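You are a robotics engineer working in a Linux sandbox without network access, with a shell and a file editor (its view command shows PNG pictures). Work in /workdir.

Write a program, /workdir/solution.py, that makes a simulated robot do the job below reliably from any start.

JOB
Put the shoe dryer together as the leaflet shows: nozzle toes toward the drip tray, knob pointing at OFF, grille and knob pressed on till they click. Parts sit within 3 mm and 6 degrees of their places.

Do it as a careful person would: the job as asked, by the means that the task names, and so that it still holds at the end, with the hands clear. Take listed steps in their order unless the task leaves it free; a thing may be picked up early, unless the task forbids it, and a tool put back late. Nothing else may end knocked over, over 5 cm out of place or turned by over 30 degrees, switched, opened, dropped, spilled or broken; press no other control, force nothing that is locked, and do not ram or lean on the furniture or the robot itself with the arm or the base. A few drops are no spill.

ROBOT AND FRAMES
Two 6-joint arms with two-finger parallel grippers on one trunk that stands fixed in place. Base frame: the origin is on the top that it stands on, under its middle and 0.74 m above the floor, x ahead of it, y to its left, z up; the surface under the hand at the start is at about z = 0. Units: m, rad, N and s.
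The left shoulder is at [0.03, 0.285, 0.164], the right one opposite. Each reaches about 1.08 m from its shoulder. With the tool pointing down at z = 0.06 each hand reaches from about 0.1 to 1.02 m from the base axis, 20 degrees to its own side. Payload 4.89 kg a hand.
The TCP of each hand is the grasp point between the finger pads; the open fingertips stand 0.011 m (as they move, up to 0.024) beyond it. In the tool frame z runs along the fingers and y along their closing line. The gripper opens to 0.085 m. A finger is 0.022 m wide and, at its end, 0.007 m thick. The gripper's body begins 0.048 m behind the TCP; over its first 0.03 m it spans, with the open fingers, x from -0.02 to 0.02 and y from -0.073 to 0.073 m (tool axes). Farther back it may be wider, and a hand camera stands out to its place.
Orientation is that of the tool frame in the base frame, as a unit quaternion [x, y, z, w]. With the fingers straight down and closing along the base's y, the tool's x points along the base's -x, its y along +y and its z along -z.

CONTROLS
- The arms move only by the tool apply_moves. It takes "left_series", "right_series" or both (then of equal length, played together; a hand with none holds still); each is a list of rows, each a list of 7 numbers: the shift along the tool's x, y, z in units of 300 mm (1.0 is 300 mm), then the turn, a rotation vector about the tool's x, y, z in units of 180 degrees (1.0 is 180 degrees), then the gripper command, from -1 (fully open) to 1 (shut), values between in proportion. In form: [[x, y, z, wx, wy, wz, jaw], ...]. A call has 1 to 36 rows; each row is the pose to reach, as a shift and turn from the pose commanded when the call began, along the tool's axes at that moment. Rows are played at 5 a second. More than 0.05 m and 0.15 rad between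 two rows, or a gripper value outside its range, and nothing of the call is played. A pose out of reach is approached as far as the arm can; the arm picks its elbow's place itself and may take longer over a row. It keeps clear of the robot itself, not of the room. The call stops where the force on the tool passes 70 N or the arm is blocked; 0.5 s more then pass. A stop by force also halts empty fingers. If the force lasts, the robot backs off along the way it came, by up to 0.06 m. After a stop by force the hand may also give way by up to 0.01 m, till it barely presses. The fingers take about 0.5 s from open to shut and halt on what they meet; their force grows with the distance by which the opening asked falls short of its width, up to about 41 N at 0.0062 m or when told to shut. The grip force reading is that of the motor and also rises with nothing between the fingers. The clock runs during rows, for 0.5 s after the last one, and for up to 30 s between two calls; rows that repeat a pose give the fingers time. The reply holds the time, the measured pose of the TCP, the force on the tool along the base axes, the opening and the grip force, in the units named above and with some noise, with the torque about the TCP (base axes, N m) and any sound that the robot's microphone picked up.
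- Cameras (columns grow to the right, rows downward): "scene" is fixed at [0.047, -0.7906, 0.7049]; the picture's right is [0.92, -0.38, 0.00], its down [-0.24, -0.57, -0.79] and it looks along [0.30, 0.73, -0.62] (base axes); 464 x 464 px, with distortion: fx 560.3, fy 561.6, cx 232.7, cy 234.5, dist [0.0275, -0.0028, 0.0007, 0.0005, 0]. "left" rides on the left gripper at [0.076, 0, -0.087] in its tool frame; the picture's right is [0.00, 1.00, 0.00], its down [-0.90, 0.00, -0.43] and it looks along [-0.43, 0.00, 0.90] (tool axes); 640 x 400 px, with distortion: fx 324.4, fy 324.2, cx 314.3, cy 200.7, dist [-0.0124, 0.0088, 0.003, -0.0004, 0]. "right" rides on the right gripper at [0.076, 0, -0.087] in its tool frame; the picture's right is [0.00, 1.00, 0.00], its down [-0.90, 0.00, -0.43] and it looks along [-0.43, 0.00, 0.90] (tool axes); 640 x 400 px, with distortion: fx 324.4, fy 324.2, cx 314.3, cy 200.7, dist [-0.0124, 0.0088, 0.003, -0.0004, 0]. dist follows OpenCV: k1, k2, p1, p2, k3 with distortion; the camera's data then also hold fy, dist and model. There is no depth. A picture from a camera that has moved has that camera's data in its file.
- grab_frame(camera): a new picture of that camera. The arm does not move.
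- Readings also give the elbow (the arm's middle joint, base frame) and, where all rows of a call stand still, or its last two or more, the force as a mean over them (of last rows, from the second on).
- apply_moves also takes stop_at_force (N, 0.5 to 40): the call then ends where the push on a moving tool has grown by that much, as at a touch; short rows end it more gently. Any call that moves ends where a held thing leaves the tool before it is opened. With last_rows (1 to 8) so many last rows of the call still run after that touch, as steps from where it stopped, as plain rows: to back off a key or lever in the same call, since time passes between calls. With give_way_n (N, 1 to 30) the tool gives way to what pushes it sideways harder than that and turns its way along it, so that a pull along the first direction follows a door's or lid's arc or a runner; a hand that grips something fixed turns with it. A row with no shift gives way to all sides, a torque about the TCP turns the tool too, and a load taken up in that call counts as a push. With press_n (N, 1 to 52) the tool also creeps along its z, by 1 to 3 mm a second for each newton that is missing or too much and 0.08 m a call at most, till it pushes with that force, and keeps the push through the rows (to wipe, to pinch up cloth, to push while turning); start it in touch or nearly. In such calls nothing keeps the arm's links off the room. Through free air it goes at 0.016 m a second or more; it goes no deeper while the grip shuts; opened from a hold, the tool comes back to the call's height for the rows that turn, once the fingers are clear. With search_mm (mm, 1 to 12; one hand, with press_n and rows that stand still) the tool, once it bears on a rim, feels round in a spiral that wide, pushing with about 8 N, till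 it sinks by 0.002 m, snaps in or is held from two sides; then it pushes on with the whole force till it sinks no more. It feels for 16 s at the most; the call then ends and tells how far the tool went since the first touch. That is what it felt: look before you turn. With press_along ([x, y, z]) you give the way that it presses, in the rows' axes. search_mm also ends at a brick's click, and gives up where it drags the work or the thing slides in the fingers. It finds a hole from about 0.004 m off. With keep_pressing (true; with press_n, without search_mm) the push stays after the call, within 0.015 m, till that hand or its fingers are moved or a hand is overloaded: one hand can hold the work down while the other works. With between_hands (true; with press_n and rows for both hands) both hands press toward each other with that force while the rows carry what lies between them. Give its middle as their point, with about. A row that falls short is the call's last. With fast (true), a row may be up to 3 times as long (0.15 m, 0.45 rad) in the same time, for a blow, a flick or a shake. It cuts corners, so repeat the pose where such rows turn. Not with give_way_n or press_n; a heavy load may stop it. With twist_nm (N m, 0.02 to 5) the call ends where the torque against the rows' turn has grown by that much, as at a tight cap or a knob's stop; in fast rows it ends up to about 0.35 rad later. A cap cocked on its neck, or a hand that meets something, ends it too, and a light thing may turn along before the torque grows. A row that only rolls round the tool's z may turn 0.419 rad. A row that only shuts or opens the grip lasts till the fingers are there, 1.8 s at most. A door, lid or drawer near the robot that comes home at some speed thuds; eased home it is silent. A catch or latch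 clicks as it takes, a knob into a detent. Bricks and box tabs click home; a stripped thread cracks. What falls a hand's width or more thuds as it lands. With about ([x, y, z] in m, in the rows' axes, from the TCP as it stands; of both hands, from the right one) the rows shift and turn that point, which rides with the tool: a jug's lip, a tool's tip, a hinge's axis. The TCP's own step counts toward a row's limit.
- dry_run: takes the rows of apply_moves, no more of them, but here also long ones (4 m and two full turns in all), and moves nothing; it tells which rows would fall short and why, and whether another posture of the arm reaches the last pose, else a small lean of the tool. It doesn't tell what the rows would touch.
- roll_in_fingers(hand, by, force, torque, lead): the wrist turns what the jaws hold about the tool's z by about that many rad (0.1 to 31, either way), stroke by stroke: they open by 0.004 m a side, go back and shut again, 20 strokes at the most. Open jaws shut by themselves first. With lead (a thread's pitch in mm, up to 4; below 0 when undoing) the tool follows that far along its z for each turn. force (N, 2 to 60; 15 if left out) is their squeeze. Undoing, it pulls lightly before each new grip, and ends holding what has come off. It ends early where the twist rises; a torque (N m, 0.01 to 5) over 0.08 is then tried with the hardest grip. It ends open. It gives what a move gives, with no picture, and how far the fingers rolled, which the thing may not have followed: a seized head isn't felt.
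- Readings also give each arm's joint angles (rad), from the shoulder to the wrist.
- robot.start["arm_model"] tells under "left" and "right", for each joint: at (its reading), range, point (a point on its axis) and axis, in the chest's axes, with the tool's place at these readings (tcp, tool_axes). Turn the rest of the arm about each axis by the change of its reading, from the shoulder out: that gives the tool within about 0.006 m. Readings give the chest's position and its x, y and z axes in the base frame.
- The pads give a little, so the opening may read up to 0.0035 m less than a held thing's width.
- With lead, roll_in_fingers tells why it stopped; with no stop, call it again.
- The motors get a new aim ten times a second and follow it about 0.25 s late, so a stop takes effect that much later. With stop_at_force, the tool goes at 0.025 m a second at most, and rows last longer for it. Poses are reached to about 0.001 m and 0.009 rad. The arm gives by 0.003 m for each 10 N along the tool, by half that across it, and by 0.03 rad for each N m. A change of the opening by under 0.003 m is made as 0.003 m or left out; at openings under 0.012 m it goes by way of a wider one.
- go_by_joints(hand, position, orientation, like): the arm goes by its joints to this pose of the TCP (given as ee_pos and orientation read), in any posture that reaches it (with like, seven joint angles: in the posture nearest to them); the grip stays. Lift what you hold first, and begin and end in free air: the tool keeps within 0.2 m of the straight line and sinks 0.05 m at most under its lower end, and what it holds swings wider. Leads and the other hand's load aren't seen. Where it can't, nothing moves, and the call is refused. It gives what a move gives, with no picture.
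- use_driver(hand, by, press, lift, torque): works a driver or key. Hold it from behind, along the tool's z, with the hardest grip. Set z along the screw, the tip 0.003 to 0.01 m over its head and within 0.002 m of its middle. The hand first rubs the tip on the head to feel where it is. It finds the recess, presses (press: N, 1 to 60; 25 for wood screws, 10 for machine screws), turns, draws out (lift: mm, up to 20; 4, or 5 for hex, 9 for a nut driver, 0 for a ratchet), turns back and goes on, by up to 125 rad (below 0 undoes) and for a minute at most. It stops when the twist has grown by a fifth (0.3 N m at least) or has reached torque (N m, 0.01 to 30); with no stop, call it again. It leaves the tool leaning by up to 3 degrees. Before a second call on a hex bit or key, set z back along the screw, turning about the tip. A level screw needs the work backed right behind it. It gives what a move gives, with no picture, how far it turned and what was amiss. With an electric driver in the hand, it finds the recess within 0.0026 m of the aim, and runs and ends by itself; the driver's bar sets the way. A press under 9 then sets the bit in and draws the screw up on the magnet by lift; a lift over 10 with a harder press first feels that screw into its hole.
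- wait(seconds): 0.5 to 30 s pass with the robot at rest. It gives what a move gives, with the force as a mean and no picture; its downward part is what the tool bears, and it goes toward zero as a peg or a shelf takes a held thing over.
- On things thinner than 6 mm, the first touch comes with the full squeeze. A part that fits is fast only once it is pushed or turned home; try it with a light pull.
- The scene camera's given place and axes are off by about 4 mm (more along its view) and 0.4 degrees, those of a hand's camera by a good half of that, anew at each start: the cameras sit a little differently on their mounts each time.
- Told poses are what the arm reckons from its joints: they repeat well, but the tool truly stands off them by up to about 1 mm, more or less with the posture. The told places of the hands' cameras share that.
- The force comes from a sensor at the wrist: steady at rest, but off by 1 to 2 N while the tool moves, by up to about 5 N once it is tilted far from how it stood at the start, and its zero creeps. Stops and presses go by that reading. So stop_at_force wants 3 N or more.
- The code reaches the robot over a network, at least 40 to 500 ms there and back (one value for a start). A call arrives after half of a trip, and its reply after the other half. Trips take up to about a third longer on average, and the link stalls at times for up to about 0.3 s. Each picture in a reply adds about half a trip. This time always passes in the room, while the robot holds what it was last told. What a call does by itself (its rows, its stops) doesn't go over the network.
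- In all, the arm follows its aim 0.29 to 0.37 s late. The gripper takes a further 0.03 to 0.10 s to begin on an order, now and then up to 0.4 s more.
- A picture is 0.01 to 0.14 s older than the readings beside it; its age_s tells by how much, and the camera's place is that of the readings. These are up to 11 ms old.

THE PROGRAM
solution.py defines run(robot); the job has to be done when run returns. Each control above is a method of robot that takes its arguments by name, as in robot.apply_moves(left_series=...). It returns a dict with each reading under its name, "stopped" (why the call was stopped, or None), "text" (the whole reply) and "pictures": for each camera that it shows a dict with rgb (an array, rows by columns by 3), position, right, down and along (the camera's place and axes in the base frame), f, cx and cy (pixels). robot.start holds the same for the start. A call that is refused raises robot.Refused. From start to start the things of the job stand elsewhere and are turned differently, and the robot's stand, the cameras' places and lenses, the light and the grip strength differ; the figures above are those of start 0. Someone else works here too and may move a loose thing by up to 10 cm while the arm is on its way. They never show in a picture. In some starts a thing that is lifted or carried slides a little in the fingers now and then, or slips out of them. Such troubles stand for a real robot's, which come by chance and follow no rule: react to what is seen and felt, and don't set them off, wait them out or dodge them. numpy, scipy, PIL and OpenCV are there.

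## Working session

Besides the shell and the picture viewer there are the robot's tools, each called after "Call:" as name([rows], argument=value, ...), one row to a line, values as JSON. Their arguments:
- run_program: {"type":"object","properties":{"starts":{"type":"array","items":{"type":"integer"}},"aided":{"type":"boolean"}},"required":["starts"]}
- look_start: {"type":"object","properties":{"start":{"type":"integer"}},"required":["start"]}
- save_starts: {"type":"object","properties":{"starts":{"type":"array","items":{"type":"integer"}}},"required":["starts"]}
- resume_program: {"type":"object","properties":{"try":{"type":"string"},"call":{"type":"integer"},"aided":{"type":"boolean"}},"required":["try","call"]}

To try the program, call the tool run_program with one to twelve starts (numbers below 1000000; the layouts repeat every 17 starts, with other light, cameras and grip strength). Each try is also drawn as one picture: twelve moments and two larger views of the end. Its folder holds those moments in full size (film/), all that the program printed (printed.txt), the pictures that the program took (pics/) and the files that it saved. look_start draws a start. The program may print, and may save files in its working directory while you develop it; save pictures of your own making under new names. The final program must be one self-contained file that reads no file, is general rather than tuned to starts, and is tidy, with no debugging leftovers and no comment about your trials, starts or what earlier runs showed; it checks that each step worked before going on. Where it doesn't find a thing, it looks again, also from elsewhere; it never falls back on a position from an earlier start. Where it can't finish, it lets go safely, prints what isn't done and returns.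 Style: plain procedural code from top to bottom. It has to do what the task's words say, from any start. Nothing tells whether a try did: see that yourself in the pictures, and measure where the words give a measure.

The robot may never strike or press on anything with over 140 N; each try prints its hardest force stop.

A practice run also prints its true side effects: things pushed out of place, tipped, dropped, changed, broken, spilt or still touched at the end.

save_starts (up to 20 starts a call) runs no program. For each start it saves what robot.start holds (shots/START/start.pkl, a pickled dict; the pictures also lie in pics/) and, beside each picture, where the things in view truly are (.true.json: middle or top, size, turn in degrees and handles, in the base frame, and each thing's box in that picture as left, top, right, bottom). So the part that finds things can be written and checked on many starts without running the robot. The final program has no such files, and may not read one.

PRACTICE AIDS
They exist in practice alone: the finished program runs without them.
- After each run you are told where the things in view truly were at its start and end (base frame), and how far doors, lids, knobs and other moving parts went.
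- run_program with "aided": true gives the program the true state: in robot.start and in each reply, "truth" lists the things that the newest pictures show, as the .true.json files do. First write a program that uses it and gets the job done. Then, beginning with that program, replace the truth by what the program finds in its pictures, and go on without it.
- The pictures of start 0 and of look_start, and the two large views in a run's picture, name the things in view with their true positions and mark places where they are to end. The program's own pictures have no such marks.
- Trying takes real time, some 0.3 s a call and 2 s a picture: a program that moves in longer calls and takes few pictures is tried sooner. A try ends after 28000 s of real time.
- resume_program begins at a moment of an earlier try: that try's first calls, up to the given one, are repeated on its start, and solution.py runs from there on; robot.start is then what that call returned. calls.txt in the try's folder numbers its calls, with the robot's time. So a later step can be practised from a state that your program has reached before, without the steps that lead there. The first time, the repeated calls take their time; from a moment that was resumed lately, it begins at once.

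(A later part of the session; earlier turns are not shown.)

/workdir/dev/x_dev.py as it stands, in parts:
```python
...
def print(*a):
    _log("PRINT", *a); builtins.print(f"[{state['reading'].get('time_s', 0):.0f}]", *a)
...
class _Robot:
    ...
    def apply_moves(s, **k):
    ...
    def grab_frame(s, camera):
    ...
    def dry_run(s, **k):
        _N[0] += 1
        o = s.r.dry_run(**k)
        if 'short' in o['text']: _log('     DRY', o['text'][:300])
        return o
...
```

```bash
cd /workdir; sed -n 236,300p runs/027_start4/log.txt | cut -c1-230
```

```text
[182  437.9]  take tray [201.7, 212.2, 0.0] yaw 25.7 tilt 0.0 left tilt 55 width 0.003 open 0.027 score 0.0118 goal [574.4, 358.7, 121.3] yaw -120.0 tilt 58.0
[183  443.9]      l take/come_over/set_jaws 2  [594.3, 285.9, 438.3] F [0.23, -0.85, 0.32] T [0.09, 0.01, 0.04] w 0.0267  
[184  446.5]      r go_over/go/follow 8  [610.4, -395.0, 437.3] F [0.5, 0.6, 0.5] T [-0.08, 0.14, -0.06] w 0.0853  
[185  450.2]      l go_over/go/follow 14  [224.6, 200.9, 149.5] F [0.9, 1.0, -1.4] T [-0.14, 0.23, 0.11] w 0.0267  
[187  450.2]      view 47 left _lay/take/come_over age 0.038
[188  452.5]      l take/come_over/glide 2  [225.5, 200.5, 134.0] F [1.2, -0.1, -2.2] T [-0.09, 0.34, 0.0] w 0.0267  
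[189  457.6]      l _lay/take 21 {'stop_at_force': 6} [225.3, 201.2, 33.2] F [0.9, 0.4, -1.2] T [-0.08, 0.21, 0.06] w 0.0267  
[190  459.2]      l _lay/take/glide 3 {'stop_at_force': 6} [224.8, 200.5, 29.5] F [0.8, 0.0, -2.0] T [-0.08, 0.29, 0.02] w 0.0267  
[191  460.6]      l _lay/take/set_jaws 2  [224.8, 200.5, 29.5] F [0.67, 0.34, -1.94] T [-0.13, 0.22, 0.07] w 0.0028  
[192  460.6]      view 48 left _lay/take/note_grip age 0.022
[192  460.6]   grip [0.34, 0.0, 0.0] [0.0, 0.0, 0.0] sup 0.99 seen 0.49 [201.7, 212.9, 0.3] yaw 25.2 tilt 0.0 TRUE [201.0, 212.0, 0.0] yaw 25.0 tilt 0
[193  462.6]      l _lay/take 3 {'stop_at_force': 12} [225.4, 201.2, 41.0] F [1.6, -0.1, -2.8] T [-0.1, 0.36, -0.05] w 0.0028  
[194  464.7]      l _lay/take/glide 6  [224.4, 200.3, 149.7] F [1.4, 0.5, -2.9] T [-0.16, 0.37, 0.04] w 0.0028  
[195  473.0]      l go_over/go/follow 36  [576.0, 319.7, 239.0] F [2.2, 1.9, 1.0] T [-0.39, 0.22, 0.2] w 0.0028  
[196  474.1]      l go_over/go/follow 1  [576.1, 319.7, 239.0] F [2.18, 1.81, 0.71] T [-0.35, 0.21, 0.21] w 0.0028  
[198  475.7]      l _lay/set_down/glide 2  [576.1, 319.6, 224.0] F [0.7, 1.1, -0.2] T [-0.19, 0.07, 0.09] w 0.0028  
[199  480.5]      l _lay/set_down/glide 19 {'stop_at_force': 5} [576.0, 319.2, 130.9] F [0.7, 1.5, -0.8] T [-0.16, 0.04, 0.05] w 0.0028  
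[200  483.3]      l _lay/set_down/glide 23 {'stop_at_force': 3} [575.9, 318.8, 119.5] F [0.9, 2.8, 0.9] T [-0.18, 0.03, -0.01] w 0.0028 STOP stopped in row 10 (left hand): the force on the tool changed by as much as was asked; the
[201  484.9]      l set_down/let_go/set_jaws 2  [575.9, 318.7, 119.6] F [0.76, 1.65, 0.16] T [-0.15, 0.06, 0.09] w 0.0148  
[202  488.6]      l set_down/let_go/glide 14  [553.5, 279.6, 139.0] F [0.7, 1.3, -0.6] T [-0.1, 0.04, 0.06] w 0.0148  
[203  491.3]      l _lay/set_down/let_go 9  [553.6, 279.8, 258.6] F [1.1, 2.6, -0.3] T [-0.26, 0.09, 0.03] w 0.0148  
[204  493.3]      l look_around/look/set_jaws 2  [660.4, 293.6, 196.7] F [12.73, 8.78, -17.17] T [-4.96, -0.69, 3.94] w 0.0272 STOP stopped in row 1 (left hand): the force on the tool passed its limit at 222 N (the reading HEARD t
[204  493.3]   go left False [609.8, 353.0, 257.6] yaw -175.7 tilt 20.9 cpu 0.0
[204  493.3]   go left False [606.0, 366.1, 257.4] yaw -151.5 tilt 21.4 cpu 0.0
[204  493.3]   go left False [607.7, 339.6, 257.3] yaw 160.0 tilt 21.4 cpu 0.0
[204  493.3]   go right False [609.3, 353.2, 257.9] yaw -175.7 tilt 20.8 cpu 0.0
[204  493.3]   go right False [605.4, 366.1, 257.7] yaw -151.4 tilt 21.4 cpu 0.0
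[204  493.3]   go right False [607.4, 340.0, 257.7] yaw 160.1 tilt 21.4 cpu 0.0
[204  493.3]   go left False [572.8, 313.2, 257.5] yaw -85.7 tilt 8.4 cpu 1.7
[205  498.9]      r look/go/follow 2  [612.7, -394.8, 434.0] F [0.7, 0.2, 0.4] T [-0.02, 0.14, -0.02] w 0.0853  
[206  500.4]      l look/go/follow 17  [701.6, 356.2, 167.8] F [29.2, 34.3, 30.0] T [-1.48, 3.13, -1.05] w 0.0379 STOP stopped in row 2 (left hand): the force on the tool passed its limit at 140 N (the reading 
[206  500.4]  ! go the left arm was stopped on its way: stopped in row 2 (left hand): the force on the tool passed its limit at 140 N (the readings are from after the stop); the commanded pose is now the measured one
[206  500.4] PRINT the left arm was stopped on its way: stopped in row 2 (left hand): the force on the tool passed its limit at 140 N (the readings are from after the stop); the commanded pose is now the measured one
[206  500.4]   go right False [572.6, 312.6, 257.5] yaw -85.7 tilt 8.4 cpu 0.0
[206  500.4]   go right False [557.8, 308.2, 255.3] yaw -59.4 tilt 16.5 cpu 0.0
[206  500.4]   go right False [587.9, 310.5, 255.3] yaw -112.0 tilt 16.5 cpu 0.0
[206  500.4]   go left False [566.7, 387.3, 257.5] yaw 94.3 tilt 8.4 cpu 0.0
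[206  500.4]   go left False [581.8, 391.7, 255.3] yaw 120.6 tilt 16.5 cpu 0.0
[206  500.4]   go left False [551.2, 389.6, 255.2] yaw 68.0 tilt 16.5 cpu 0.0
[206  500.4]   go right False [566.9, 387.9, 257.5] yaw 94.3 tilt 8.4 cpu 0.0
[206  500.4]   go right False [581.7, 392.3, 255.3] yaw 120.6 tilt 16.5 cpu 0.0
[206  500.4]   go right False [551.6, 390.1, 255.3] yaw 68.0 tilt 16.5 cpu 0.0
[206  500.4]   go left False [606.8, 353.3, 257.5] yaw 4.3 tilt 8.4 cpu 0.0
[206  500.4]   go left False [611.2, 338.2, 255.3] yaw 30.6 tilt 16.5 cpu 0.0
[206  500.4]   go left False [609.1, 368.9, 255.2] yaw -22.0 tilt 16.5 cpu 0.0
[206  500.4]   go right False [607.4, 353.1, 257.5] yaw 4.3 tilt 8.4 cpu 0.0
[206  500.4]   go right False [611.8, 338.3, 255.3] yaw 30.6 tilt 16.5 cpu 0.0
[206  500.4]   go right False [609.6, 368.5, 255.3] yaw -22.0 tilt 16.5 cpu 0.0
[206  500.4]   go left False [532.7, 347.2, 257.5] yaw -175.7 tilt 8.4 cpu 0.0
[206  500.4]   go left False [528.4, 362.3, 255.3] yaw -149.4 tilt 16.5 cpu 0.0
[207  501.9]      l look/go/follow 16  [701.4, 364.6, 184.4] F [35.2, 12.7, 10.9] T [-0.42, 3.13, 0.41] w 0.0672 STOP stopped in row 2 (left hand): the force on the tool passed its limit at 140 N (the reading 
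[207  501.9]  ! go the left arm was stopped on its way: stopped in row 2 (left hand): the force on the tool passed its limit at 140 N (the readings are from after the stop); the commanded pose is now the measured one
[207  501.9] PRINT the left arm was stopped on its way: stopped in row 2 (left hand): the force on the tool passed its limit at 140 N (the readings are from after the stop); the commanded pose is now the measured one
[207  501.9]   go right False [532.1, 347.4, 257.5] yaw -175.7 tilt 8.4 cpu 0.0
[207  501.9]   go right False [527.7, 362.3, 255.3] yaw -149.4 tilt 16.5 cpu 0.0
[207  501.9]   go right False [530.0, 332.1, 255.3] yaw 158.0 tilt 16.5 cpu 0.0
[208  506.1]      l look/go/follow 16  [544.2, 322.8, 260.8] F [-0.7, -0.9, 0.3] T [0.11, -0.08, -0.01] w 0.0853  
[209  506.1]      view 49 left examine/look_around/look age 0.045
[209  506.1]   go left False [541.4, 374.3, 257.5] yaw 139.3 tilt 8.4 cpu 0.0
[209  506.1]   go left False [549.0, 388.1, 255.3] yaw 165.6 tilt 16.5 cpu 0.0
[209  506.1]   go left False [528.8, 365.0, 255.2] yaw 113.0 tilt 16.5 cpu 0.0
[209  506.1]   go right False [541.1, 374.9, 257.5] yaw 139.3 tilt 8.4 cpu 0.0
[209  506.1]   go right False [548.5, 388.5, 255.3] yaw 165.6 tilt 16.5 cpu 0.0
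[209  506.1]   go right False [528.8, 365.6, 255.3] yaw 113.0 tilt 16.5 cpu 0.0
[209  506.1]   go left False [598.1, 326.3, 257.5] yaw -40.7 tilt 8.4 cpu 0.0
```

```bash
cd /workdir; cat dev/p1_arm.py
```

```text
"""Assembles the shoe dryer as its leaflet shows.

The hand cameras find the table's walls, the leaflet, the dryer body and the loose parts by
fitting shape models to the pictures. Each part is then gripped by whichever arm gets at it,
measured in the fingers, lined up with its place, pushed home by feel and checked by sight.
Lengths are in metres. A pose is a 4 x 4 matrix, in the base frame unless it is said otherwise.
"""
import cv2
import numpy as np
from scipy.ndimage import gaussian_filter, maximum_filter
from scipy.spatial.transform import Rotation

HANDS = ("left", "right")
OTHER = {"left": "right", "right": "left"}
MIRROR = {"left": np.array([1.0, 1.0, 1.0]), "right": np.array([1.0, -1.0, 1.0])}
UP = np.array([0.0, 0.0, 1.0])
FULL_OPEN = 0.085

state = {}
chance = np.random.default_rng(0)


class Trouble(Exception):
    """A step did not go as it should."""


# ---------------------------------------------------------------- poses

def shift(x=0.0, y=0.0, z=0.0):
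    pose = np.eye(4)
    pose[:3, 3] = x, y, z
    return pose


def turn(axis, degrees):
    pose = np.eye(4)
    pose[:3, :3] = Rotation.from_euler(axis, degrees, degrees=True).as_matrix()
    return pose


def inverse(pose):
    return np.linalg.inv(pose)


def carry(pose, points):
    return np.asarray(points) @ pose[:3, :3].T + pose[:3, 3]


def nudged(pose, step):
    """The pose shifted by step[:3] and turned about its own origin by the rotation vector step[3:]."""
    new = pose.copy()
    new[:3, :3] = Rotation.from_rotvec(step[3:]).as_matrix() @ pose[:3, :3]
    new[:3, 3] += step[:3]
    return new


def difference(pose, reference):
    """The step with which nudged() takes the reference to the pose."""
    spin = Rotation.from_matrix(pose[:3, :3] @ reference[:3, :3].T).as_rotvec()
    return np.r_[pose[:3, 3] - reference[:3, 3], spin]


def heading(pose):
    return np.degrees(np.arctan2(pose[1, 0], pose[0, 0]))


def unit(vectors):
    return vectors / np.maximum(np.linalg.norm(vectors, axis=-1, keepdims=True), 1e-12)


DOWN = turn("y", 180)


# ---------------------------------------------------------------- the arms

ARM_ROOT = np.array([0.06, 0.42, 0.164])
UPPER_ARM, FOREARM, SIDE_STEP, WRIST, HAND_LENGTH = 0.425, 0.392, 0.134, 0.1, 0.242
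JOINT_LOW = np.array([-2.9, -1.6, 0.15, -1.1, 0.35, -3.0])
JOINT_HIGH = np.array([2.9, 1.9, 2.82, 4.7, 2.79, 3.0])
LINK_RADII = np.repeat([0.068, 0.051, 0.068, 0.045, 0.048], [3, 8, 4, 8, 10])
SHOULDER_BALLS, FOREARM_BALLS, WRIST_BALLS = slice(0, 11), slice(15, 21), slice(23, 33)


def arm_shape(hand, joints):
    """Tool poses, and the middles of the balls that wrap the links, for rows of joint angles."""
    q = np.atleast_2d(joints)
    zero = np.zeros(len(q))
    ahead = np.stack([np.cos(q[:, 0]), -np.sin(q[:, 0]), zero], 1)
    aside = np.stack([np.sin(q[:, 0]), np.cos(q[:, 0]), zero], 1)
    pitch = q[:, 1] + q[:, 2] - q[:, 3]

    def way(angle):
        return np.sin(angle)[:, None] * ahead + np.cos(angle)[:, None] * UP

    def along(origin, direction, lengths):
        return origin[:, None] + direction[:, None] * np.array(lengths)[:, None]

    upper, fore, neck = way(q[:, 1]), way(q[:, 1] + q[:, 2]), way(pitch + np.pi / 2)
    axes = np.stack([ahead, aside, zero[:, None] + UP], 2)
    axes = axes @ Rotation.from_euler("YXZ", np.c_[pitch, q[:, 4] - np.pi / 2, q[:, 5]]).as_matrix() @ DOWN[:3, :3]
    root = zero[:, None] + ARM_ROOT
    elbow = root + UPPER_ARM * upper
    wrist = elbow + FOREARM * fore
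    head = wrist - SIDE_STEP * aside + WRIST * neck
    balls = np.concatenate([
        along(root, -aside, [0.08, 0.12, 0.155]),
        along(root - 0.138 * aside, upper, np.linspace(0.06, 0.365, 8)),
        along(elbow, -aside, [0.015, 0.06, 0.11, 0.155]),
        along(elbow - 0.007 * aside, fore, np.linspace(0.06, 0.35, 8)),
        along(wrist, aside, [0.018, -0.03, -0.075]),
        along(wrist - SIDE_STEP * aside, neck, [-0.025, 0.015, 0.055]),
        along(head, axes[:, :, 2], [-0.025, 0.015, 0.055, 0.095])], 1)
    mirror = MIRROR[hand]
    tools = np.tile(np.eye(4), (len(q), 1, 1))
    tools[:, :3, :3] = axes * mirror * mirror[:, None]
    tools[:, :3, 3] = (head + HAND_LENGTH * axes[:, :, 2]) * mirror
    return tools, balls * mirror


def joints_for(hand, tools):
    """Joint angles, elbow up, for tool poses; a row is NaN where its pose is out of reach."""
    tools = np.asarray(tools).reshape(-1, 4, 4)
    mirror = MIRROR[hand]
    axes = tools[:, :3, :3] * mirror * mirror[:, None]
    head = tools[:, :3, 3] * mirror - HAND_LENGTH * axes[:, :, 2] - ARM_ROOT
    radius = np.hypot(head[:, 0], head[:, 1])
    with np.errstate(invalid="ignore"):
        pan = np.arctan2(head[:, 1], head[:, 0]) + np.arcsin(SIDE_STEP / np.maximum(radius, SIDE_STEP))
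        local = Rotation.from_euler("z", -pan[:, None]).as_matrix() @ axes @ DOWN[:3, :3]
        pitch = np.arctan2(local[:, 0, 2], local[:, 2, 2])
        lean = -np.arcsin(np.clip(local[:, 1, 2], -1, 1))
        roll = np.arctan2(local[:, 1, 0], local[:, 1, 1])
        out = np.sqrt(radius ** 2 - SIDE_STEP ** 2) - WRIST * np.cos(pitch)
        high = head[:, 2] + WRIST * np.sin(pitch)
        elbow = np.arccos((out ** 2 + high ** 2 - UPPER_ARM ** 2 - FOREARM ** 2) / (2 * UPPER_ARM * FOREARM))
        lift = np.arctan2(out, high) - np.arctan2(FOREARM * np.sin(elbow), UPPER_ARM + FOREARM * np.cos(elbow))
    q = np.stack([-pan, lift, elbow, lift + elbow - pitch, lean + np.pi / 2, roll], 1)
    q[~(np.all((q > JOINT_LOW) & (q < JOINT_HIGH), 1) & (radius > 0.17))] = np.nan
    return q


def tip_reach(opening):
    """How far the fingertips stand beyond the TCP at this opening."""
    return np.sqrt(0.05715 ** 2 - (opening / 2 - 0.0049) ** 2) - 0.032


def hand_balls(opening):
    """Balls (x, y, z, radius) that wrap the gripper and its camera, in the tool frame."""
    half, tip = opening / 2, tip_reach(opening)
    balls = [(0, 0, -0.125, 0.043), (0, 0, -0.098, 0.042), (0.055, 0, -0.113, 0.016)]
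    for side in (1, -1):
        balls += [(0.084, 0.008 * side, -0.099, 0.026), (0, 0.016 * side, -0.068, 0.021),
                  (-0.044, 0.011 * side, -0.088, 0.018), (-0.044, 0.011 * side, -0.115, 0.018),
                  (0, side * (0.04 + 0.28 * half), -0.088, 0.021), (0, side * (0.025 + 0.7 * half), -0.064, 0.02)]
        for x in (-0.0072, 0.0, 0.0072):
            balls += [(x, side * (half + 0.0037), tip - back, 0.0039) for back in (0.0039, 0.011, 0.022)]
        for x in (-0.004, 0.004):
            balls += [(x, side * (half + 0.009), tip - back, 0.006) for back in (0.012, 0.022, 0.033)]
            balls += [(2.5 * x, side * (half + out), tip - 0.05, 0.01) for out in (0.007, 0.022)]
    return np.array(balls)


def joints_now(hand):
    return np.delete(np.array(state["reading"][hand + "_joint angles"], float), 2)


def tool_now(hand):
    pose = shift(*state["reading"][hand + "_ee_pos"])
    pose[:3, :3] = Rotation.from_quat(state["reading"][hand + "_orientation"]).as_matrix()
    return pose


def opening_now(hand):
    return float(np.clip(state["reading"][hand + "_grip_width"], 0, FULL_OPEN))


def whole_arm(hand, joints=None):
    """All balls (x, y, z, radius) of an arm and its hand."""
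    tools, links = arm_shape(hand, joints_now(hand) if joints is None else joints)
    grip = hand_balls(opening_now(hand))
    grip = grip[grip[:, 3] > 0.005]
    return np.r_[np.c_[links[0], LINK_RADII], np.c_[carry(tools[0], grip[:, :3]), grip[:, 3]]]


# ---------------------------------------------------------------- keeping clear

def block(pose, half_x, half_y, low, high, rounding=0.0, berth=0.0):
    """An obstacle: a prism with rounded corners, and the extra berth that it is given."""
    return pose @ shift(z=(low + high) / 2), np.array([half_x, half_y, (high - low) / 2]), rounding, berth


FIXTURES = [block(shift(), 0.052, 0.052, 0, 0.09, 0.052, 0.008),
            block(shift(-0.02), 0.095, 0.026, 0.085, 0.12, 0.01, 0.008),
            block(shift(z=0.1) @ turn("y", -15), 0.026, 0.026, 0, 1.0, 0.026, 0.02)]
FIXTURES += [block(shift(0.06, y), radius, radius, 0, top, radius, 0.014)
             for y in (0.42, -0.42) for radius, top in ((0.076, 0.05), (0.064, 0.228))]
OWN_FOOT = {"left": (3, 4), "right": (5, 6)}


def block_distance(obstacle, points):
    pose, half, rounding, berth = obstacle
    over = np.abs((points - pose[:3, 3]) @ pose[:3, :3]) - half
    flat = over[..., :2] + rounding
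    flat = np.linalg.norm(np.maximum(flat, 0), axis=-1) + np.minimum(flat.max(-1), 0) - rounding
    high = over[..., 2]
    return np.hypot(np.maximum(flat, 0), np.maximum(high, 0)) + np.minimum(np.maximum(flat, high), 0) - berth


def ball_distance(points, radii, balls):
    """For each row of points, the least gap between their balls and the given ones."""
    square = (points ** 2).sum(-1)[..., None] + (balls[..., None, :, :3] ** 2).sum(-1)
    square = square - 2 * points @ np.swapaxes(balls[..., :3], -1, -2)
    return (np.sqrt(np.maximum(square, 0)) - radii[:, None] - balls[..., None, :, 3]).min((-1, -2))


def clearance(hand, joints, obstacles, opening, load=None, other_arm=None):
    """For each row of joint angles, the least room that the arm, the hand and its load have to spare."""
    joints = np.atleast_2d(joints)
    room = np.full(len(joints), -1.0)
    valid = ~np.isnan(joints).any(1)
    if not valid.any():
        return room
    tools, links = arm_shape(hand, joints[valid])
    grip = hand_balls(opening)
    grip[:, 3] += np.where(grip[:, 3] > 0.012, 0.003, 0.0)
    bare = len(LINK_RADII) + len(grip)
    if load is not None:
        grip = np.r_[grip, load]
    points = np.concatenate([links, grip[:, :3] @ np.swapaxes(tools[:, :3, :3], 1, 2) + tools[:, None, :3, 3]], 1)
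    radii = np.r_[LINK_RADII + 0.006, grip[:, 3]]
    gaps = np.minimum(state["far wall"] - points[..., 0], state["left wall"] - points[..., 1]) - 0.004
    gaps = np.minimum(gaps, points[..., 1] + 0.95)
    gaps[:, :bare] = np.minimum(gaps[:, :bare], points[:, :bare, 2] + 0.002)
    for index, obstacle in enumerate(FIXTURES + obstacles):
        pose, half = obstacle[:2]
        near = ((points - pose[:3, 3]) ** 2).sum(-1) < (np.linalg.norm(half) + radii + 0.06) ** 2
        near[:, :WRIST_BALLS.start if index in OWN_FOOT[hand] else 4] = False
        if near.any():
            gaps[near] = np.minimum(gaps[near], block_distance(obstacle, points[near]))
    gaps -= radii
    least = gaps.min(1)
    own = np.concatenate([links, np.broadcast_to(LINK_RADII[:, None], links.shape[:2] + (1,))], 2)
    coarse = np.flatnonzero((radii > 0.005) | (np.arange(len(radii)) >= bare))
    for first, balls in ((WRIST_BALLS.start, SHOULDER_BALLS), (WRIST_BALLS.stop, FOREARM_BALLS)):
        outer = coarse[coarse >= first]
        least = np.minimum(least, ball_distance(points[:, outer], radii[outer], own[:, balls]) - 0.016)
    if other_arm is not None:
        least = np.minimum(least, ball_distance(points[:, coarse], radii[coarse], other_arm) - 0.021)
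    room[valid] = least
    return room


def joint_line(start, end):
    steps = np.abs(end - start) @ [0.7, 0.7, 0.5, 0.35, 0.3, 0.14] / 0.02
    return np.linspace(start, end, int(steps) + 2)


def tool_line(start, end, step=0.02):
    """Tool poses along the straight way between two poses, both ends included."""
    gap = difference(end, start)
    count = int(max(np.linalg.norm(gap[:3]), 0.3 * np.linalg.norm(gap[3:])) / step) + 1
    return np.array([nudged(start, gap * k / count) for k in range(count + 1)])


def find_path(hand, start, goal, room_at, berth):
    """Corners of a free way in joint space, or None. It keeps the berth, except close to tight ends."""
    ends = np.array([start, goal])
    end_room = np.minimum(room_at(ends), berth) - 0.002
    if end_room[1] < -0.003:
        return None

    def free(a, b):
        line = joint_line(a, b)
        away = np.abs(line[:, None] - ends) @ [0.7, 0.7, 0.5, 0.35, 0.3, 0.14]
        needed = np.minimum((end_room + 0.1 * np.maximum(away - 0.03, 0)).min(1), berth)
        heads = arm_shape(hand, line)[1][:, -4, :2] * MIRROR[hand][:2] - ARM_ROOT[:2]
        if np.linalg.norm(heads, axis=1).min() < 0.16:
            return False
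        return all((room_at(line[k::3]) >= needed[k::3]).all() for k in range(min(3, len(line))))

    if free(start, goal):
        return [start, goal]
    tools = arm_shape(hand, ends)[0]
    trees = [[(start, None)], [(goal, None)]]
    for attempt in range(150):
        if attempt < 8:
            via = joints_for(hand, shift(z=0.06 * (attempt // 2 + 1)) @ tools[attempt % 2])[0]
        else:
            mix = chance.uniform()
            via = mix * start + (1 - mix) * goal
            jog = chance.normal(size=6) * [0.1, 0.1, 0.08, 0.15, 0.15, 0.3] * chance.choice([0.5, 1.0, 1.8])
            via = joints_for(hand, nudged(arm_shape(hand, via)[0][0], jog + [0, 0, 0.06, 0, 0, 0]))[0]
        if room_at(via)[0] < 0.5 * berth:
            continue
        joined = []
        for tree in trees:
            order = np.argsort([np.abs(node - via) @ [3, 3, 2, 1, 1, 0.5] for node, _ in tree])
            parent = next((k for k in order[:2] if free(tree[k][0], via)), None)
            if parent is not None:
                tree.append((via, parent))
                joined.append(tree)
        if len(joined) == 2:
            halves = []
            for tree in trees:
                halves.append([tree[-1]])
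                while halves[-1][-1][1] is not None:
                    halves[-1].append(tree[halves[-1][-1][1]])
            corners = [node for node, _ in halves[0][::-1] + halves[1][1:]]
            path, at = [start], 0
            while at < len(corners) - 1:
                at = next(k for k in range(len(corners) - 1, at, -1) if k == at + 1 or free(corners[at], corners[k]))
                path.append(corners[at])
            return path
    return None


# ---------------------------------------------------------------- moving

def rows_for(hand, poses, origin):
    """The robot's rows that lead from the origin through the poses."""
    steps = [inverse(origin) @ pose for pose in poses]
    return [np.r_[step[:3, 3] / 0.3, Rotation.from_matrix(step[:3, :3]).as_rotvec() / np.pi, state["jaw"][hand]].tolist()
            for step in steps]


def play(hand, poses, origin=None, **options):
    """Moves the tool through the poses, taken as steps from the origin (the measured pose if none is given)."""
    origin = tool_now(hand) if origin is None else origin
    for first in range(0, len(poses), 36):
        rows = rows_for(hand, poses[first:first + 36], origin)
        state["reading"] = state["robot"].apply_moves(**{hand + "_series": rows}, **options)
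        if state["reading"]["stopped"]:
            break
        origin = poses[first + len(rows) - 1]
    return state["reading"]["stopped"]


def glide(hand, goal, step=0.035, **options):
    """Moves the tool straight to the goal; tells why it stopped short, if it did."""
    poses = list(tool_line(tool_now(hand), goal, step)[1:])
    return play(hand, poses + ([] if options else poses[-1:]), **options)


def follow(hand, path):
    """Moves the arm along a way in joint space."""
    poses = []
    for start, end in zip(path, path[1:]):
        line = np.linspace(start, end, 60)
        tools = arm_shape(hand, line)[0]
        shifts = np.linalg.norm(np.diff(tools[:, :3, 3], axis=0), axis=1) / 0.04
        spins = Rotation.from_matrix(tools[1:, :3, :3] @ np.swapaxes(tools[:-1, :3, :3], 1, 2)).magnitude() / 0.135
        swings = np.abs(np.diff(line, axis=0)).max(1) / 0.16
        rows = np.r_[0, np.cumsum(np.max([shifts, spins, swings], 0) + 1e-9)]
        marks = np.interp(np.linspace(0, rows[-1], int(rows[-1]) + 2)[1:], rows, np.linspace(0, 1, 60))
        poses += list(arm_shape(hand, start + np.r_[marks, 1.0][:, None] * (end - start))[0])
    stopped = play(hand, poses, arm_shape(hand, path[0])[0][0])
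    if stopped:
        raise Trouble(f"the {hand} arm was stopped on its way: {stopped}")
    if np.linalg.norm(tool_now(hand)[:3, 3] - poses[-1][:3, 3]) > 0.01:
        raise Trouble(f"the {hand} arm fell short of its aim")


def set_jaws(hand, opening):
    state["jaw"][hand] = float(np.clip(1 - 2 * opening / FULL_OPEN, -1, 1))
    play(hand, [tool_now(hand)] * 2)


def model_joints(hand):
    """The joint angles at which the arm model gives the measured tool pose."""
    joints = joints_for(hand, tool_now(hand))[0]
    return joints if np.abs(joints - joints_now(hand)).max() < 0.05 else joints_now(hand)
```

View /workdir/runs/027_start4/film.png

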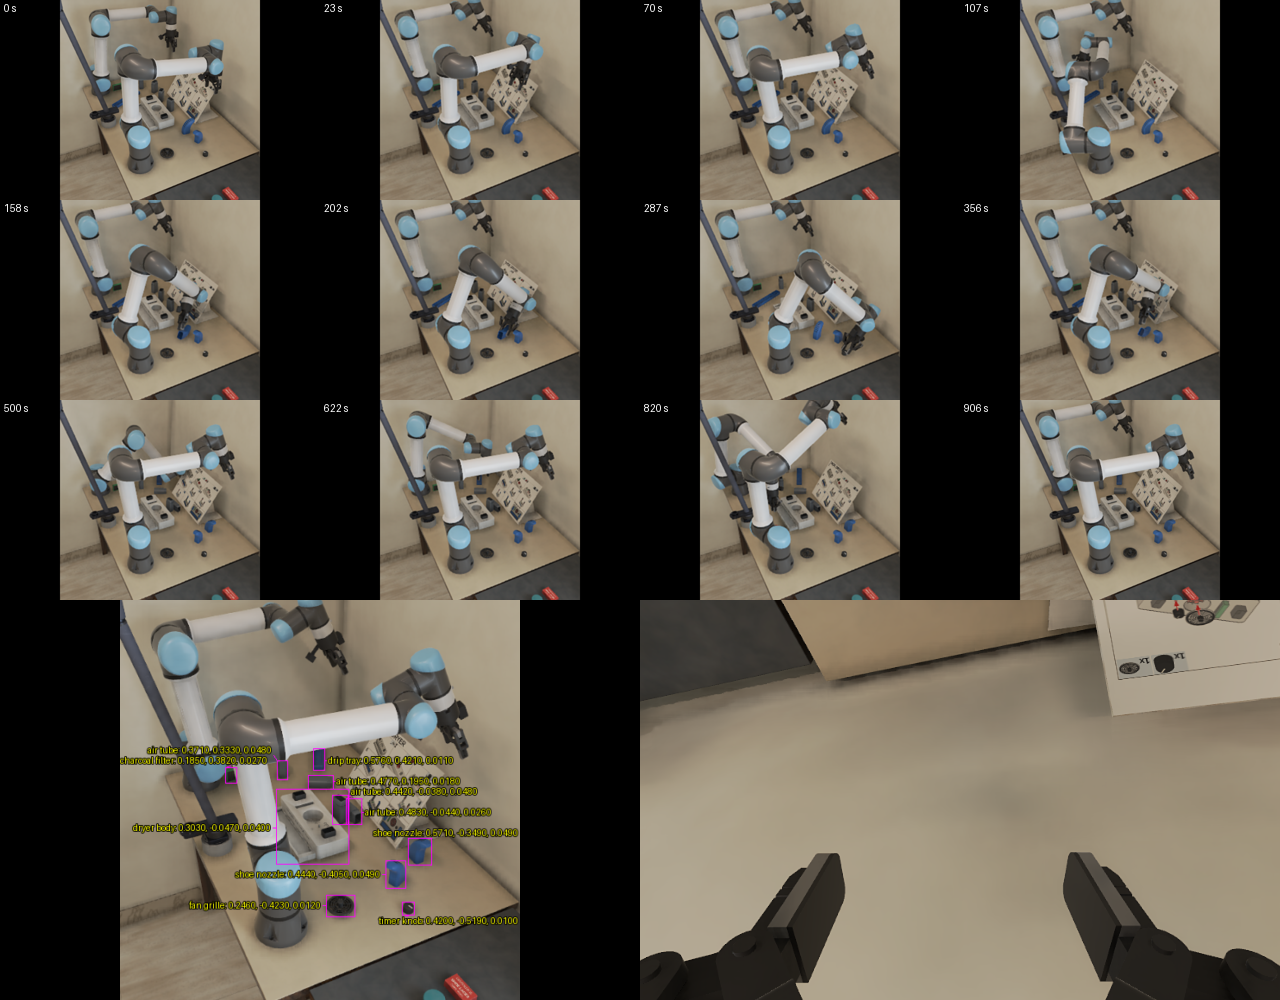

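```bash
cd /workdir; cat dev/x_dev.py | head -90; sed -n 200,210p runs/027_start4/calls.txt | cut -c1-400; grep "^\[204" runs/027_start4/log.txt | head -1 | cut -c1-700
```

```text
# ================================================================ dev wrapper
import pickle, time, traceback, sys, copy, builtins
_LOG = open("log.txt", "w")
_REC = []
_KIND = {'dryer body': 'body', 'fan wheel': 'wheel', 'charcoal filter': 'filter', 'drip tray': 'tray', 'air tube': 'tube',
         'shoe nozzle': 'nozzle', 'fan grille': 'grille', 'timer knob': 'knob', 'dryer leaflet': 'leaflet'}
_N = [0]
def _log(*a):
    _LOG.write(f"[{_N[0]:3d} {state['reading'].get('time_s', 0):6.1f}] " + " ".join(map(str, a)) + "\n"); _LOG.flush()
def print(*a):
    _log("PRINT", *a); builtins.print(f"[{state['reading'].get('time_s', 0):.0f}]", *a)
def _p(P):
    return f"{np.round(P[:3, 3] * 1000, 1).tolist()} yaw {heading(P):.1f} tilt {np.degrees(np.arccos(np.clip(abs(P[2, 2]), 0, 1))):.1f}"
def _d(A, B):
    d = difference(A, B); return f"{np.round(d[:3] * 1000, 2).tolist()} {np.round(np.degrees(d[3:]), 2).tolist()}"
class _Robot:
    def __init__(s, r): s.r = r; s.start = r.start; s.Refused = r.Refused
    def apply_moves(s, **k):
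        _N[0] += 1
        h = 'left' if 'left_series' in k else 'right'
        try: o = s.r.apply_moves(**k)
        except Exception as e: _log('   REFUSED', e, k); raise
        who = [f.name for f in traceback.extract_stack()[-7:-1] if f.name not in ('play', 'w', 'run', '<module>', 'assemble')]
        state['reading'] = o
        _log('    ', h[0], '/'.join(who[-3:]), len(k[h + '_series']), {a: b for a, b in k.items() if 'series' not in a and a != 'press_along'} or '',
             np.round(np.array(o[h + '_ee_pos']) * 1000, 1).tolist(), 'F', o.get(h + '_mean force', o[h + '_ft_force']), 'T', o[h + '_ft_torque'], 'w', o[h + '_grip_width'],
             ('STOP ' + o['stopped'][:90]) if o['stopped'] else '', ('HEARD ' + str(o['heard'])) if o.get('heard') else '')
        if 'search_mm' in k: _log('      ', o['text'][:600].replace('\n', ' '))
        return o
    def grab_frame(s, camera):
        _N[0] += 1
        o = s.r.grab_frame(camera=camera)
        who = [f.name for f in traceback.extract_stack()[-7:-1] if f.name not in ('take_view', 'w', 'run', '<module>', 'assemble')]
        c = dict(o['pictures'][camera]); rgb = c.pop('rgb')
        c.update(png=cv2.imencode('.png', np.asarray(rgb)[..., ::-1])[1].tobytes(), hand=camera, tag='/'.join(who[-3:]), call=_N[0], truth=o.get('truth'),
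                 reading={k: v for k, v in state['reading'].items() if k not in ('pictures', 'truth', 'arm_model')},
                 state=copy.deepcopy({k: v for k, v in state.items() if k not in ('robot', 'reading')},
                                     {id(t['as gripped'][1]): None for t in state['things'] + list(state['held'].values()) if 'as gripped' in t}))
        _REC.append(c); _log('     view', len(_REC) - 1, camera, c['tag'], 'age', c.get('age_s'))
        _TRUTH[:] = o.get('truth') or []
        return o
    def dry_run(s, **k):
        _N[0] += 1
        o = s.r.dry_run(**k)
        if 'short' in o['text']: _log('     DRY', o['text'][:300])
        return o
    def __getattr__(s, n): return getattr(s.r, n)
_TRUTH = []
def _truth(kind, P):
    c = carry(P, MODELS[kind]['middle'])
    ts = [t for t in _TRUTH if _KIND.get(t['name']) == kind]
    if not ts: return ''
    t = min(ts, key=lambda t: np.linalg.norm(t['centre'] - c))
    Q = shift(*t['centre'][:2], t['foot_top_z'][0]) @ turn('z', t['yaw']) @ shift(y={'body': .03, 'nozzle': .014}.get(kind, 0))
    return f"TRUE {np.round(Q[:3, 3] * 1000, 0).tolist()} yaw {t['yaw']} tilt {t['tilt']}"
def _wrap(name, before=None, after=None):
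    f = globals()[name]
    def w(*a, **k):
        t0 = time.process_time(); b = before(*a, **k) if before else None
        try: o = f(*a, **k)
        except Trouble as e:
            _log(' !', name, e); raise
        if after: after(o, b, time.process_time() - t0, *a, **k)
        return o
    globals()[name] = w
def _things(*a, **k):
    for t in state['things']: _log('   thing', t['kind'], _p(t['pose']), 'worth %.2f' % t['worth'], 'seat', t.get('seat'))
    _log('   walls', state['far wall'], state['left wall'], state['right edge'])
_LASTFIT = [None]
_wrap('fit_model', after=lambda o, *a, **k: _LASTFIT.__setitem__(0, o))
_wrap('explore', after=_things); _wrap('find_lost', before=lambda: missing(), after=lambda o, b, t: b and _log('  still missing', missing()))
_wrap('calibrate', after=lambda o, b, t, h, *a: _log('  calibrate', h, _d(state['mount'][h], state['told mount'][h]), 'body', _p(o[0]), 'agree %.2f' % o[1], 'cpu %.1f' % t))
_wrap('fill_seat', before=lambda n: _log('SEAT', n, SEATS[n][0]))
_wrap('take', before=lambda p, pl: _log(' take', p['kind'], _p(p['pose']), pl['hand'], 'tilt', pl['tilt'], 'width', pl['width'], 'open %.3f' % pl['opening'], 'score %.4f' % pl['score'], 'goal', _p(pl['goal'])))
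_wrap('note_grip', before=lambda h: state['held'][h]['in hand'], after=lambda o, b, t, h: _log('  grip', _d(state['held'][h]['in hand'], b), 'sup %.2f seen %.2f' % (_LASTFIT[0]['support'], _LASTFIT[0]['seen']), _p(held_pose(h)), _truth(state['held'][h]['kind'], held_pose(h))))
_wrap('measure_held', before=lambda h, v: state['held'][h]['in hand'], after=lambda o, b, t, h, v: _log('  held', _d(state['held'][h]['in hand'], b) if (state['held'][h]['in hand'] != b).any() else 'same', _p(held_pose(h)), _truth(state['held'][h]['kind'], held_pose(h))))
_wrap('measure_body', before=lambda v: state['body']['pose'], after=lambda o, b, t, v: _log('  body', _d(state['body']['pose'], b), 'sup %.2f seen %.2f' % (_LASTFIT[0]['support'], _LASTFIT[0]['seen']), _p(state['body']['pose']), _truth('body', state['body']['pose'])))
_wrap('fit_seated', after=lambda o, b, t, v, p: _log('  seated', p['kind'], _p(inverse(state['body']['pose']) @ o['pose']), 'sup %.2f seen %.2f' % (o['support'], o['seen']), _p(o['pose']), _truth(p['kind'], p['pose'])))
_wrap('fit_at_seat', after=lambda o, b, t, v, k, n, p: _log('  at seat', k, n, o['home'], 'sup %.2f seen %.2f worth %.2f' % (o['support'], o['seen'], o['worth']), _p(inverse(state['body']['pose']) @ o['pose']), _truth(k, o['pose'])))
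_wrap('lose', before=lambda t: _log('  LOSE', t['kind'], _p(t['pose']), 'sup %.2f seen %.2f' % (_LASTFIT[0]['support'], _LASTFIT[0]['seen']), _LASTFIT[0].get('worth')))
_wrap('go', after=lambda o, b, t, h, T, *a, **k: None if o and t < 3 else _log('  go', h, o, _p(T), 'cpu %.1f' % t))
_wrap('plan_help', after=lambda o, b, t, *a: _log('  plan_help', bool(o), 'cpu %.1f' % t))
_wrap('detect_closely', after=lambda o, b, t, v, k, *a: _log('  closely', k, len(v), _p(o['pose']), 'up %.2f worth %.2f' % (o['pose'][2, 2], o['worth']), np.round(middle(o) * 1000), _truth(k, o['pose']), 'cpu %.0f' % t))
_wrap('detect_roughly', after=lambda o, b, t, v, k, *a: _log('  roughly', k, len(v), o is not None and _p(o), 'cpu %.0f' % t))
_wrap('drag', before=lambda p, pl: _log(' DRAG', p['kind'], _p(p['pose']), pl['hand'], pl['way'].round(3), _p(p['pose'] @ pl['tool'])))
_wrap('recover', before=lambda: _log('RECOVER')); _wrap('inspect', before=lambda: _log('INSPECT')); _wrap('leave', before=lambda: _log('LEAVE'))
_PECKS = {}
_wrap('press', before=lambda h, f, r, *a, **k: _PECKS.__setitem__(state['held'][h]['kind'], _PECKS.get(state['held'][h]['kind'], 0) + (f == 6) + 10 * (f == 12) + 100 * (f == 10)))
200 483.3 s apply_moves
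201 484.9 s apply_moves
202 488.6 s apply_moves
203 491.3 s apply_moves
204 493.3 s apply_moves
205 498.9 s apply_moves
206 500.4 s apply_moves
207 501.9 s apply_moves
208 506.1 s apply_moves
209 506.5 s grab_frame
210 525.4 s apply_moves
[204  493.3]      l look_around/look/set_jaws 2  [660.4, 293.6, 196.7] F [12.73, 8.78, -17.17] T [-4.96, -0.69, 3.94] w 0.0272 STOP stopped in row 1 (left hand): the force on the tool passed its limit at 222 N (the reading HEARD thud
```

```bash
cd /workdir; cp solution.py dev/solution_027.py; cat > solution.py <<'E'
def run(robot):
    s = robot.start
    print({k: v for k, v in s.items() if k.startswith('left') and k != 'pictures'})
    print(s['text'])
    rows = [[0, 0, 0, 0, 0, 0, -1.0]] * 2
    print(robot.dry_run(left_series=rows)['text'])
    print(robot.dry_run(left_series=[[0, 0, -0.05, 0, 0, 0, -1.0]])['text'])
    r = robot.grab_frame(camera='scene')
    r = robot.grab_frame(camera='left')
E
```

```text
(no output)
```

Call:
resume_program(try="027_start4", call=203, aided=true)

```text
start 4: the program ran to its end; ended at 493 s after 4 calls; force stops 0; side effects: none; picture: runs/028_start4/film.png
truly, at the start (base frame, m): dryer body middle [0.303, -0.047, 0.04], turned -90.0 degrees; charcoal filter middle [0.185, 0.382, 0.027], turned 90.0 degrees; drip tray middle [0.202, 0.211, 0.011], turned 25.0 degrees; air tube middle [0.371, 0.333, 0.048], turned -13.0 degrees; air tube middle [0.447, -0.038, 0.048], turned -162.0 degrees; air tube middle [0.439, 0.098, 0.048], turned -44.0 degrees; air tube middle [0.445, 0.23, 0.048], turned 115.0 degrees; shoe nozzle middle [0.438, -0.3, 0.049], turned 85.0 degrees; shoe nozzle middle [0.444, -0.405, 0.049], turned -66.0 degrees; fan grille middle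 [0.229, -0.417, 0.012], turned 170.0 degrees; timer knob middle [0.427, -0.521, 0.01], turned 45.0 degrees; dryer leaflet middle [0.617, -0.047, 0.133], turned -90.0 degrees
truly, at the end (base frame, m): dryer body middle [0.303, -0.047, 0.04], turned -90.0 degrees; charcoal filter middle [0.185, 0.382, 0.027], turned 90.0 degrees; drip tray middle [0.566, 0.321, 0.135], turned -178.0 degrees; air tube middle [0.371, 0.333, 0.048], turned -13.0 degrees; air tube middle [0.447, -0.038, 0.048], turned -162.0 degrees; air tube middle [0.439, 0.098, 0.048], turned -44.0 degrees; air tube middle [0.445, 0.23, 0.048], turned 115.0 degrees; shoe nozzle middle [0.57, -0.357, 0.049], turned 1.0 degrees; shoe nozzle middle [0.444, -0.405, 0.049], turned -66.0 degrees; fan grille middle [0.229, -0.417, 0.012], turned 170.0 degrees; timer knob middle [0.42, -0.519, 0.01], turned -167.0 degrees; dryer leaflet middle [0.617, -0.047, 0.133], turned -90.0 degrees
{'left_ee_pos': [0.5536, 0.2798, 0.2588], 'left_orientation': [-0.418, 0.723, 0.277, 0.475], 'left_ft_force': [1.1, 2.6, -0.3], 'left_ft_torque': [-0.26, 0.09, 0.03], 'left_grip_width': 0.0148, 'left_grasp_force': 0.0, 'left_joint angles': [0.449, 0.197, 0.0, 2.04, 2.4, 2.73, 1.391], 'left_elbow': [0.1319, 0.378, 0.581], "left joints allow a turn about the tool's z of": [4.363, -1.571]}
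time_s: 491.3
left_ee_pos: [0.5536, 0.2798, 0.2588]
left_orientation: [-0.418, 0.723, 0.277, 0.475]
left_ft_force: [1.1, 2.6, -0.3]
left_ft_torque: [-0.26, 0.09, 0.03]
left_grip_width: 0.0148
left_grasp_force: 0.0
left_joint angles: [0.449, 0.197, 0.0, 2.04, 2.4, 2.73, 1.391]
left_elbow: [0.1319, 0.378, 0.581]
right_ee_pos: [0.6104, -0.3947, 0.437]
right_orientation: [0.095, 0.972, -0.022, 0.214]
right_ft_force: [0.7, 0.5, 0.5]
right_ft_torque: [-0.06, 0.15, -0.05]
right_grip_width: 0.0853
right_grasp_force: 0.0
right_joint angles: [-0.201, -0.115, 0.0, 1.614, 1.932, 1.569, -0.005]
right_elbow: [0.0131, -0.403, 0.586]
left joints allow a turn about the tool's z of: [4.363, -1.571]
chest position: [0.0001, -0.0, 0.1638]
chest axes: [[1.0, 0.0, 0.0], [0.0, 1.0, 0.0], [0.0, 0.0, 1.0]]
every row is in reach
every row is in reach
```

```bash
cd /workdir; ls runs/028_start4/pics; python3 -c "
from PIL import Image
import glob
fs=sorted(glob.glob('runs/028_start4/pics/*.png'))[-2:]
print(fs)
ims=[Image.open(f).convert('RGB') for f in fs]
ims[0]=ims[0].resize((ims[0].width*2,ims[0].height*2)) if ims[0].width<500 else ims[0]
W=sum(i.width for i in ims);H=max(i.height for i in ims)
o=Image.new('RGB',(W,H));x=0
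for i in ims:o.paste(i,(x,0));x+=i.width
o.save('pics/a.png')"
```

```text
246_scene.json
246_scene.png
247_left.json
247_left.png
['runs/028_start4/pics/246_scene.png', 'runs/028_start4/pics/247_left.png']
```

View /workdir/pics/a.png

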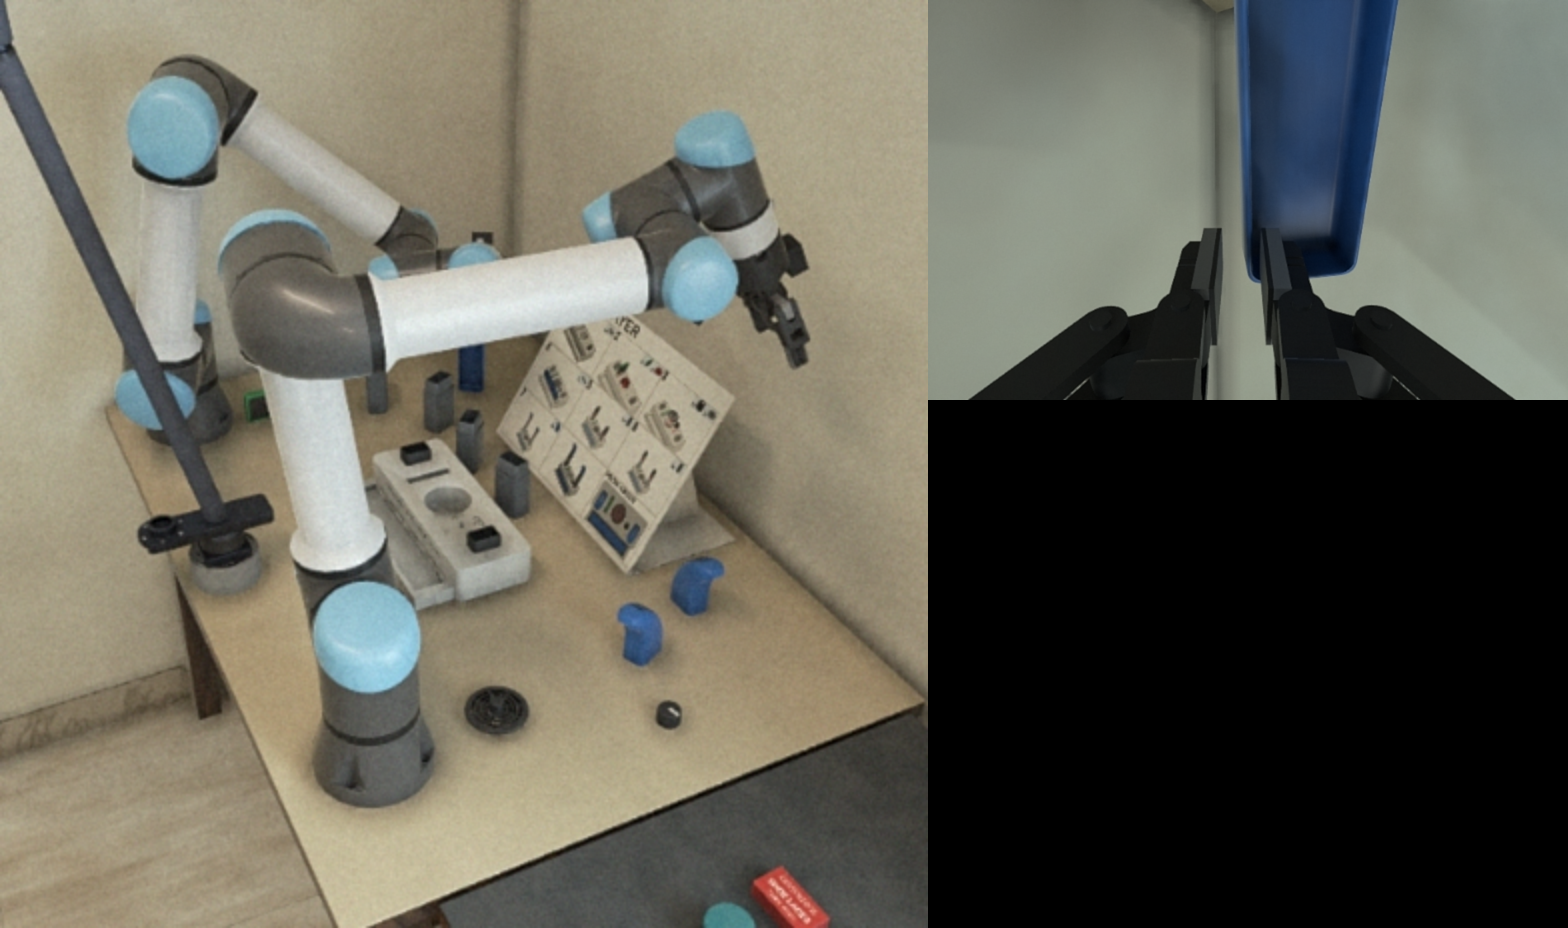

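```bash
cd /workdir; cat > solution.py <<'E'
def run(robot):
    def show(r): print(r['left_ee_pos'], r['left_joint angles'], r['left_ft_force'], r['left_ft_torque'], r['left_grip_width'], r['stopped'], r.get('heard'))
    jaw = 1 - 2 * 0.015 / 0.085
    show(robot.apply_moves(left_series=[[0, 0, 0, 0, 0, 0, jaw]] * 2))
    for w in (0.02, 0.03, 0.05, 0.085):
        r = robot.apply_moves(left_series=[[0, 0, 0, 0, 0, 0, 1 - 2 * w / 0.085]] * 2)
        show(r)
        if r['stopped']: break
    robot.grab_frame(camera='scene')
    robot.grab_frame(camera='left')
E
```

```text
(no output)
```

Call:
resume_program(try="027_start4", call=203, aided=true)

```text
start 4: the program ran to its end; ended at 500 s after 7 calls; force stops 1, the hardest at 201 N; side effects: none; picture: runs/029_start4/film.png
truly, at the start (base frame, m): dryer body middle [0.303, -0.047, 0.04], turned -90.0 degrees; charcoal filter middle [0.185, 0.382, 0.027], turned 90.0 degrees; drip tray middle [0.202, 0.211, 0.011], turned 25.0 degrees; air tube middle [0.371, 0.333, 0.048], turned -13.0 degrees; air tube middle [0.447, -0.038, 0.048], turned -162.0 degrees; air tube middle [0.439, 0.098, 0.048], turned -44.0 degrees; air tube middle [0.445, 0.23, 0.048], turned 115.0 degrees; shoe nozzle middle [0.438, -0.3, 0.049], turned 85.0 degrees; shoe nozzle middle [0.444, -0.405, 0.049], turned -66.0 degrees; fan grille middle [0.229, -0.417, 0.012], turned 170.0 degrees; timer knob middle [0.427, -0.521, 0.01], turned 45.0 degrees; dryer leaflet middle [0.617, -0.047, 0.133], turned -90.0 degrees
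truly, at the end (base frame, m): dryer body middle [0.303, -0.047, 0.04], turned -90.0 degrees; charcoal filter middle [0.185, 0.382, 0.027], turned 90.0 degrees; drip tray middle [0.632, 0.41, 0.011], turned 58.0 degrees; air tube middle [0.371, 0.333, 0.048], turned -13.0 degrees; air tube middle [0.447, -0.038, 0.048], turned -162.0 degrees; air tube middle [0.439, 0.098, 0.048], turned -44.0 degrees; air tube middle [0.444, 0.23, 0.048], turned 115.0 degrees; shoe nozzle middle [0.57, -0.357, 0.049], turned 1.0 degrees; shoe nozzle middle [0.444, -0.405, 0.049], turned -66.0 degrees; fan grille middle [0.229, -0.417, 0.012], turned 170.0 degrees; timer knob middle [0.42, -0.519, 0.01], turned -167.0 degrees; dryer leaflet middle [0.617, -0.047, 0.133], turned -90.0 degrees
[0.5536, 0.2797, 0.2587] [0.449, 0.197, 0.0, 2.04, 2.4, 2.73, 1.391] [1.2, 2.3, -0.1] [-0.28, 0.12, 0.06] 0.0148 None None
[0.5537, 0.2797, 0.2597] [0.449, 0.195, 0.0, 2.04, 2.396, 2.73, 1.391] [1.2, 3.0, -0.2] [-0.31, 0.1, -0.01] 0.02 None None
[0.5537, 0.2797, 0.2596] [0.449, 0.195, 0.0, 2.04, 2.398, 2.73, 1.391] [1.0, 3.1, 0.4] [-0.31, 0.1, -0.03] 0.03 None None
[0.5586, 0.2829, 0.258] [0.438, 0.206, 0.0, 2.035, 2.416, 2.728, 1.379] [11.4, 9.3, -17.1] [-0.14, -1.08, -0.27] 0.048 None None
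[0.6021, 0.3127, 0.1886] [0.386, 0.586, 0.0, 2.021, 3.074, 2.974, 1.229] [56.8, 20.0, -26.2] [1.29, -2.14, 1.09] 0.0239 stopped in row 1 (left hand): the force on the tool passed its limit at 201 N (the readings are from after the stop); the commanded pose is now the measured one None
```

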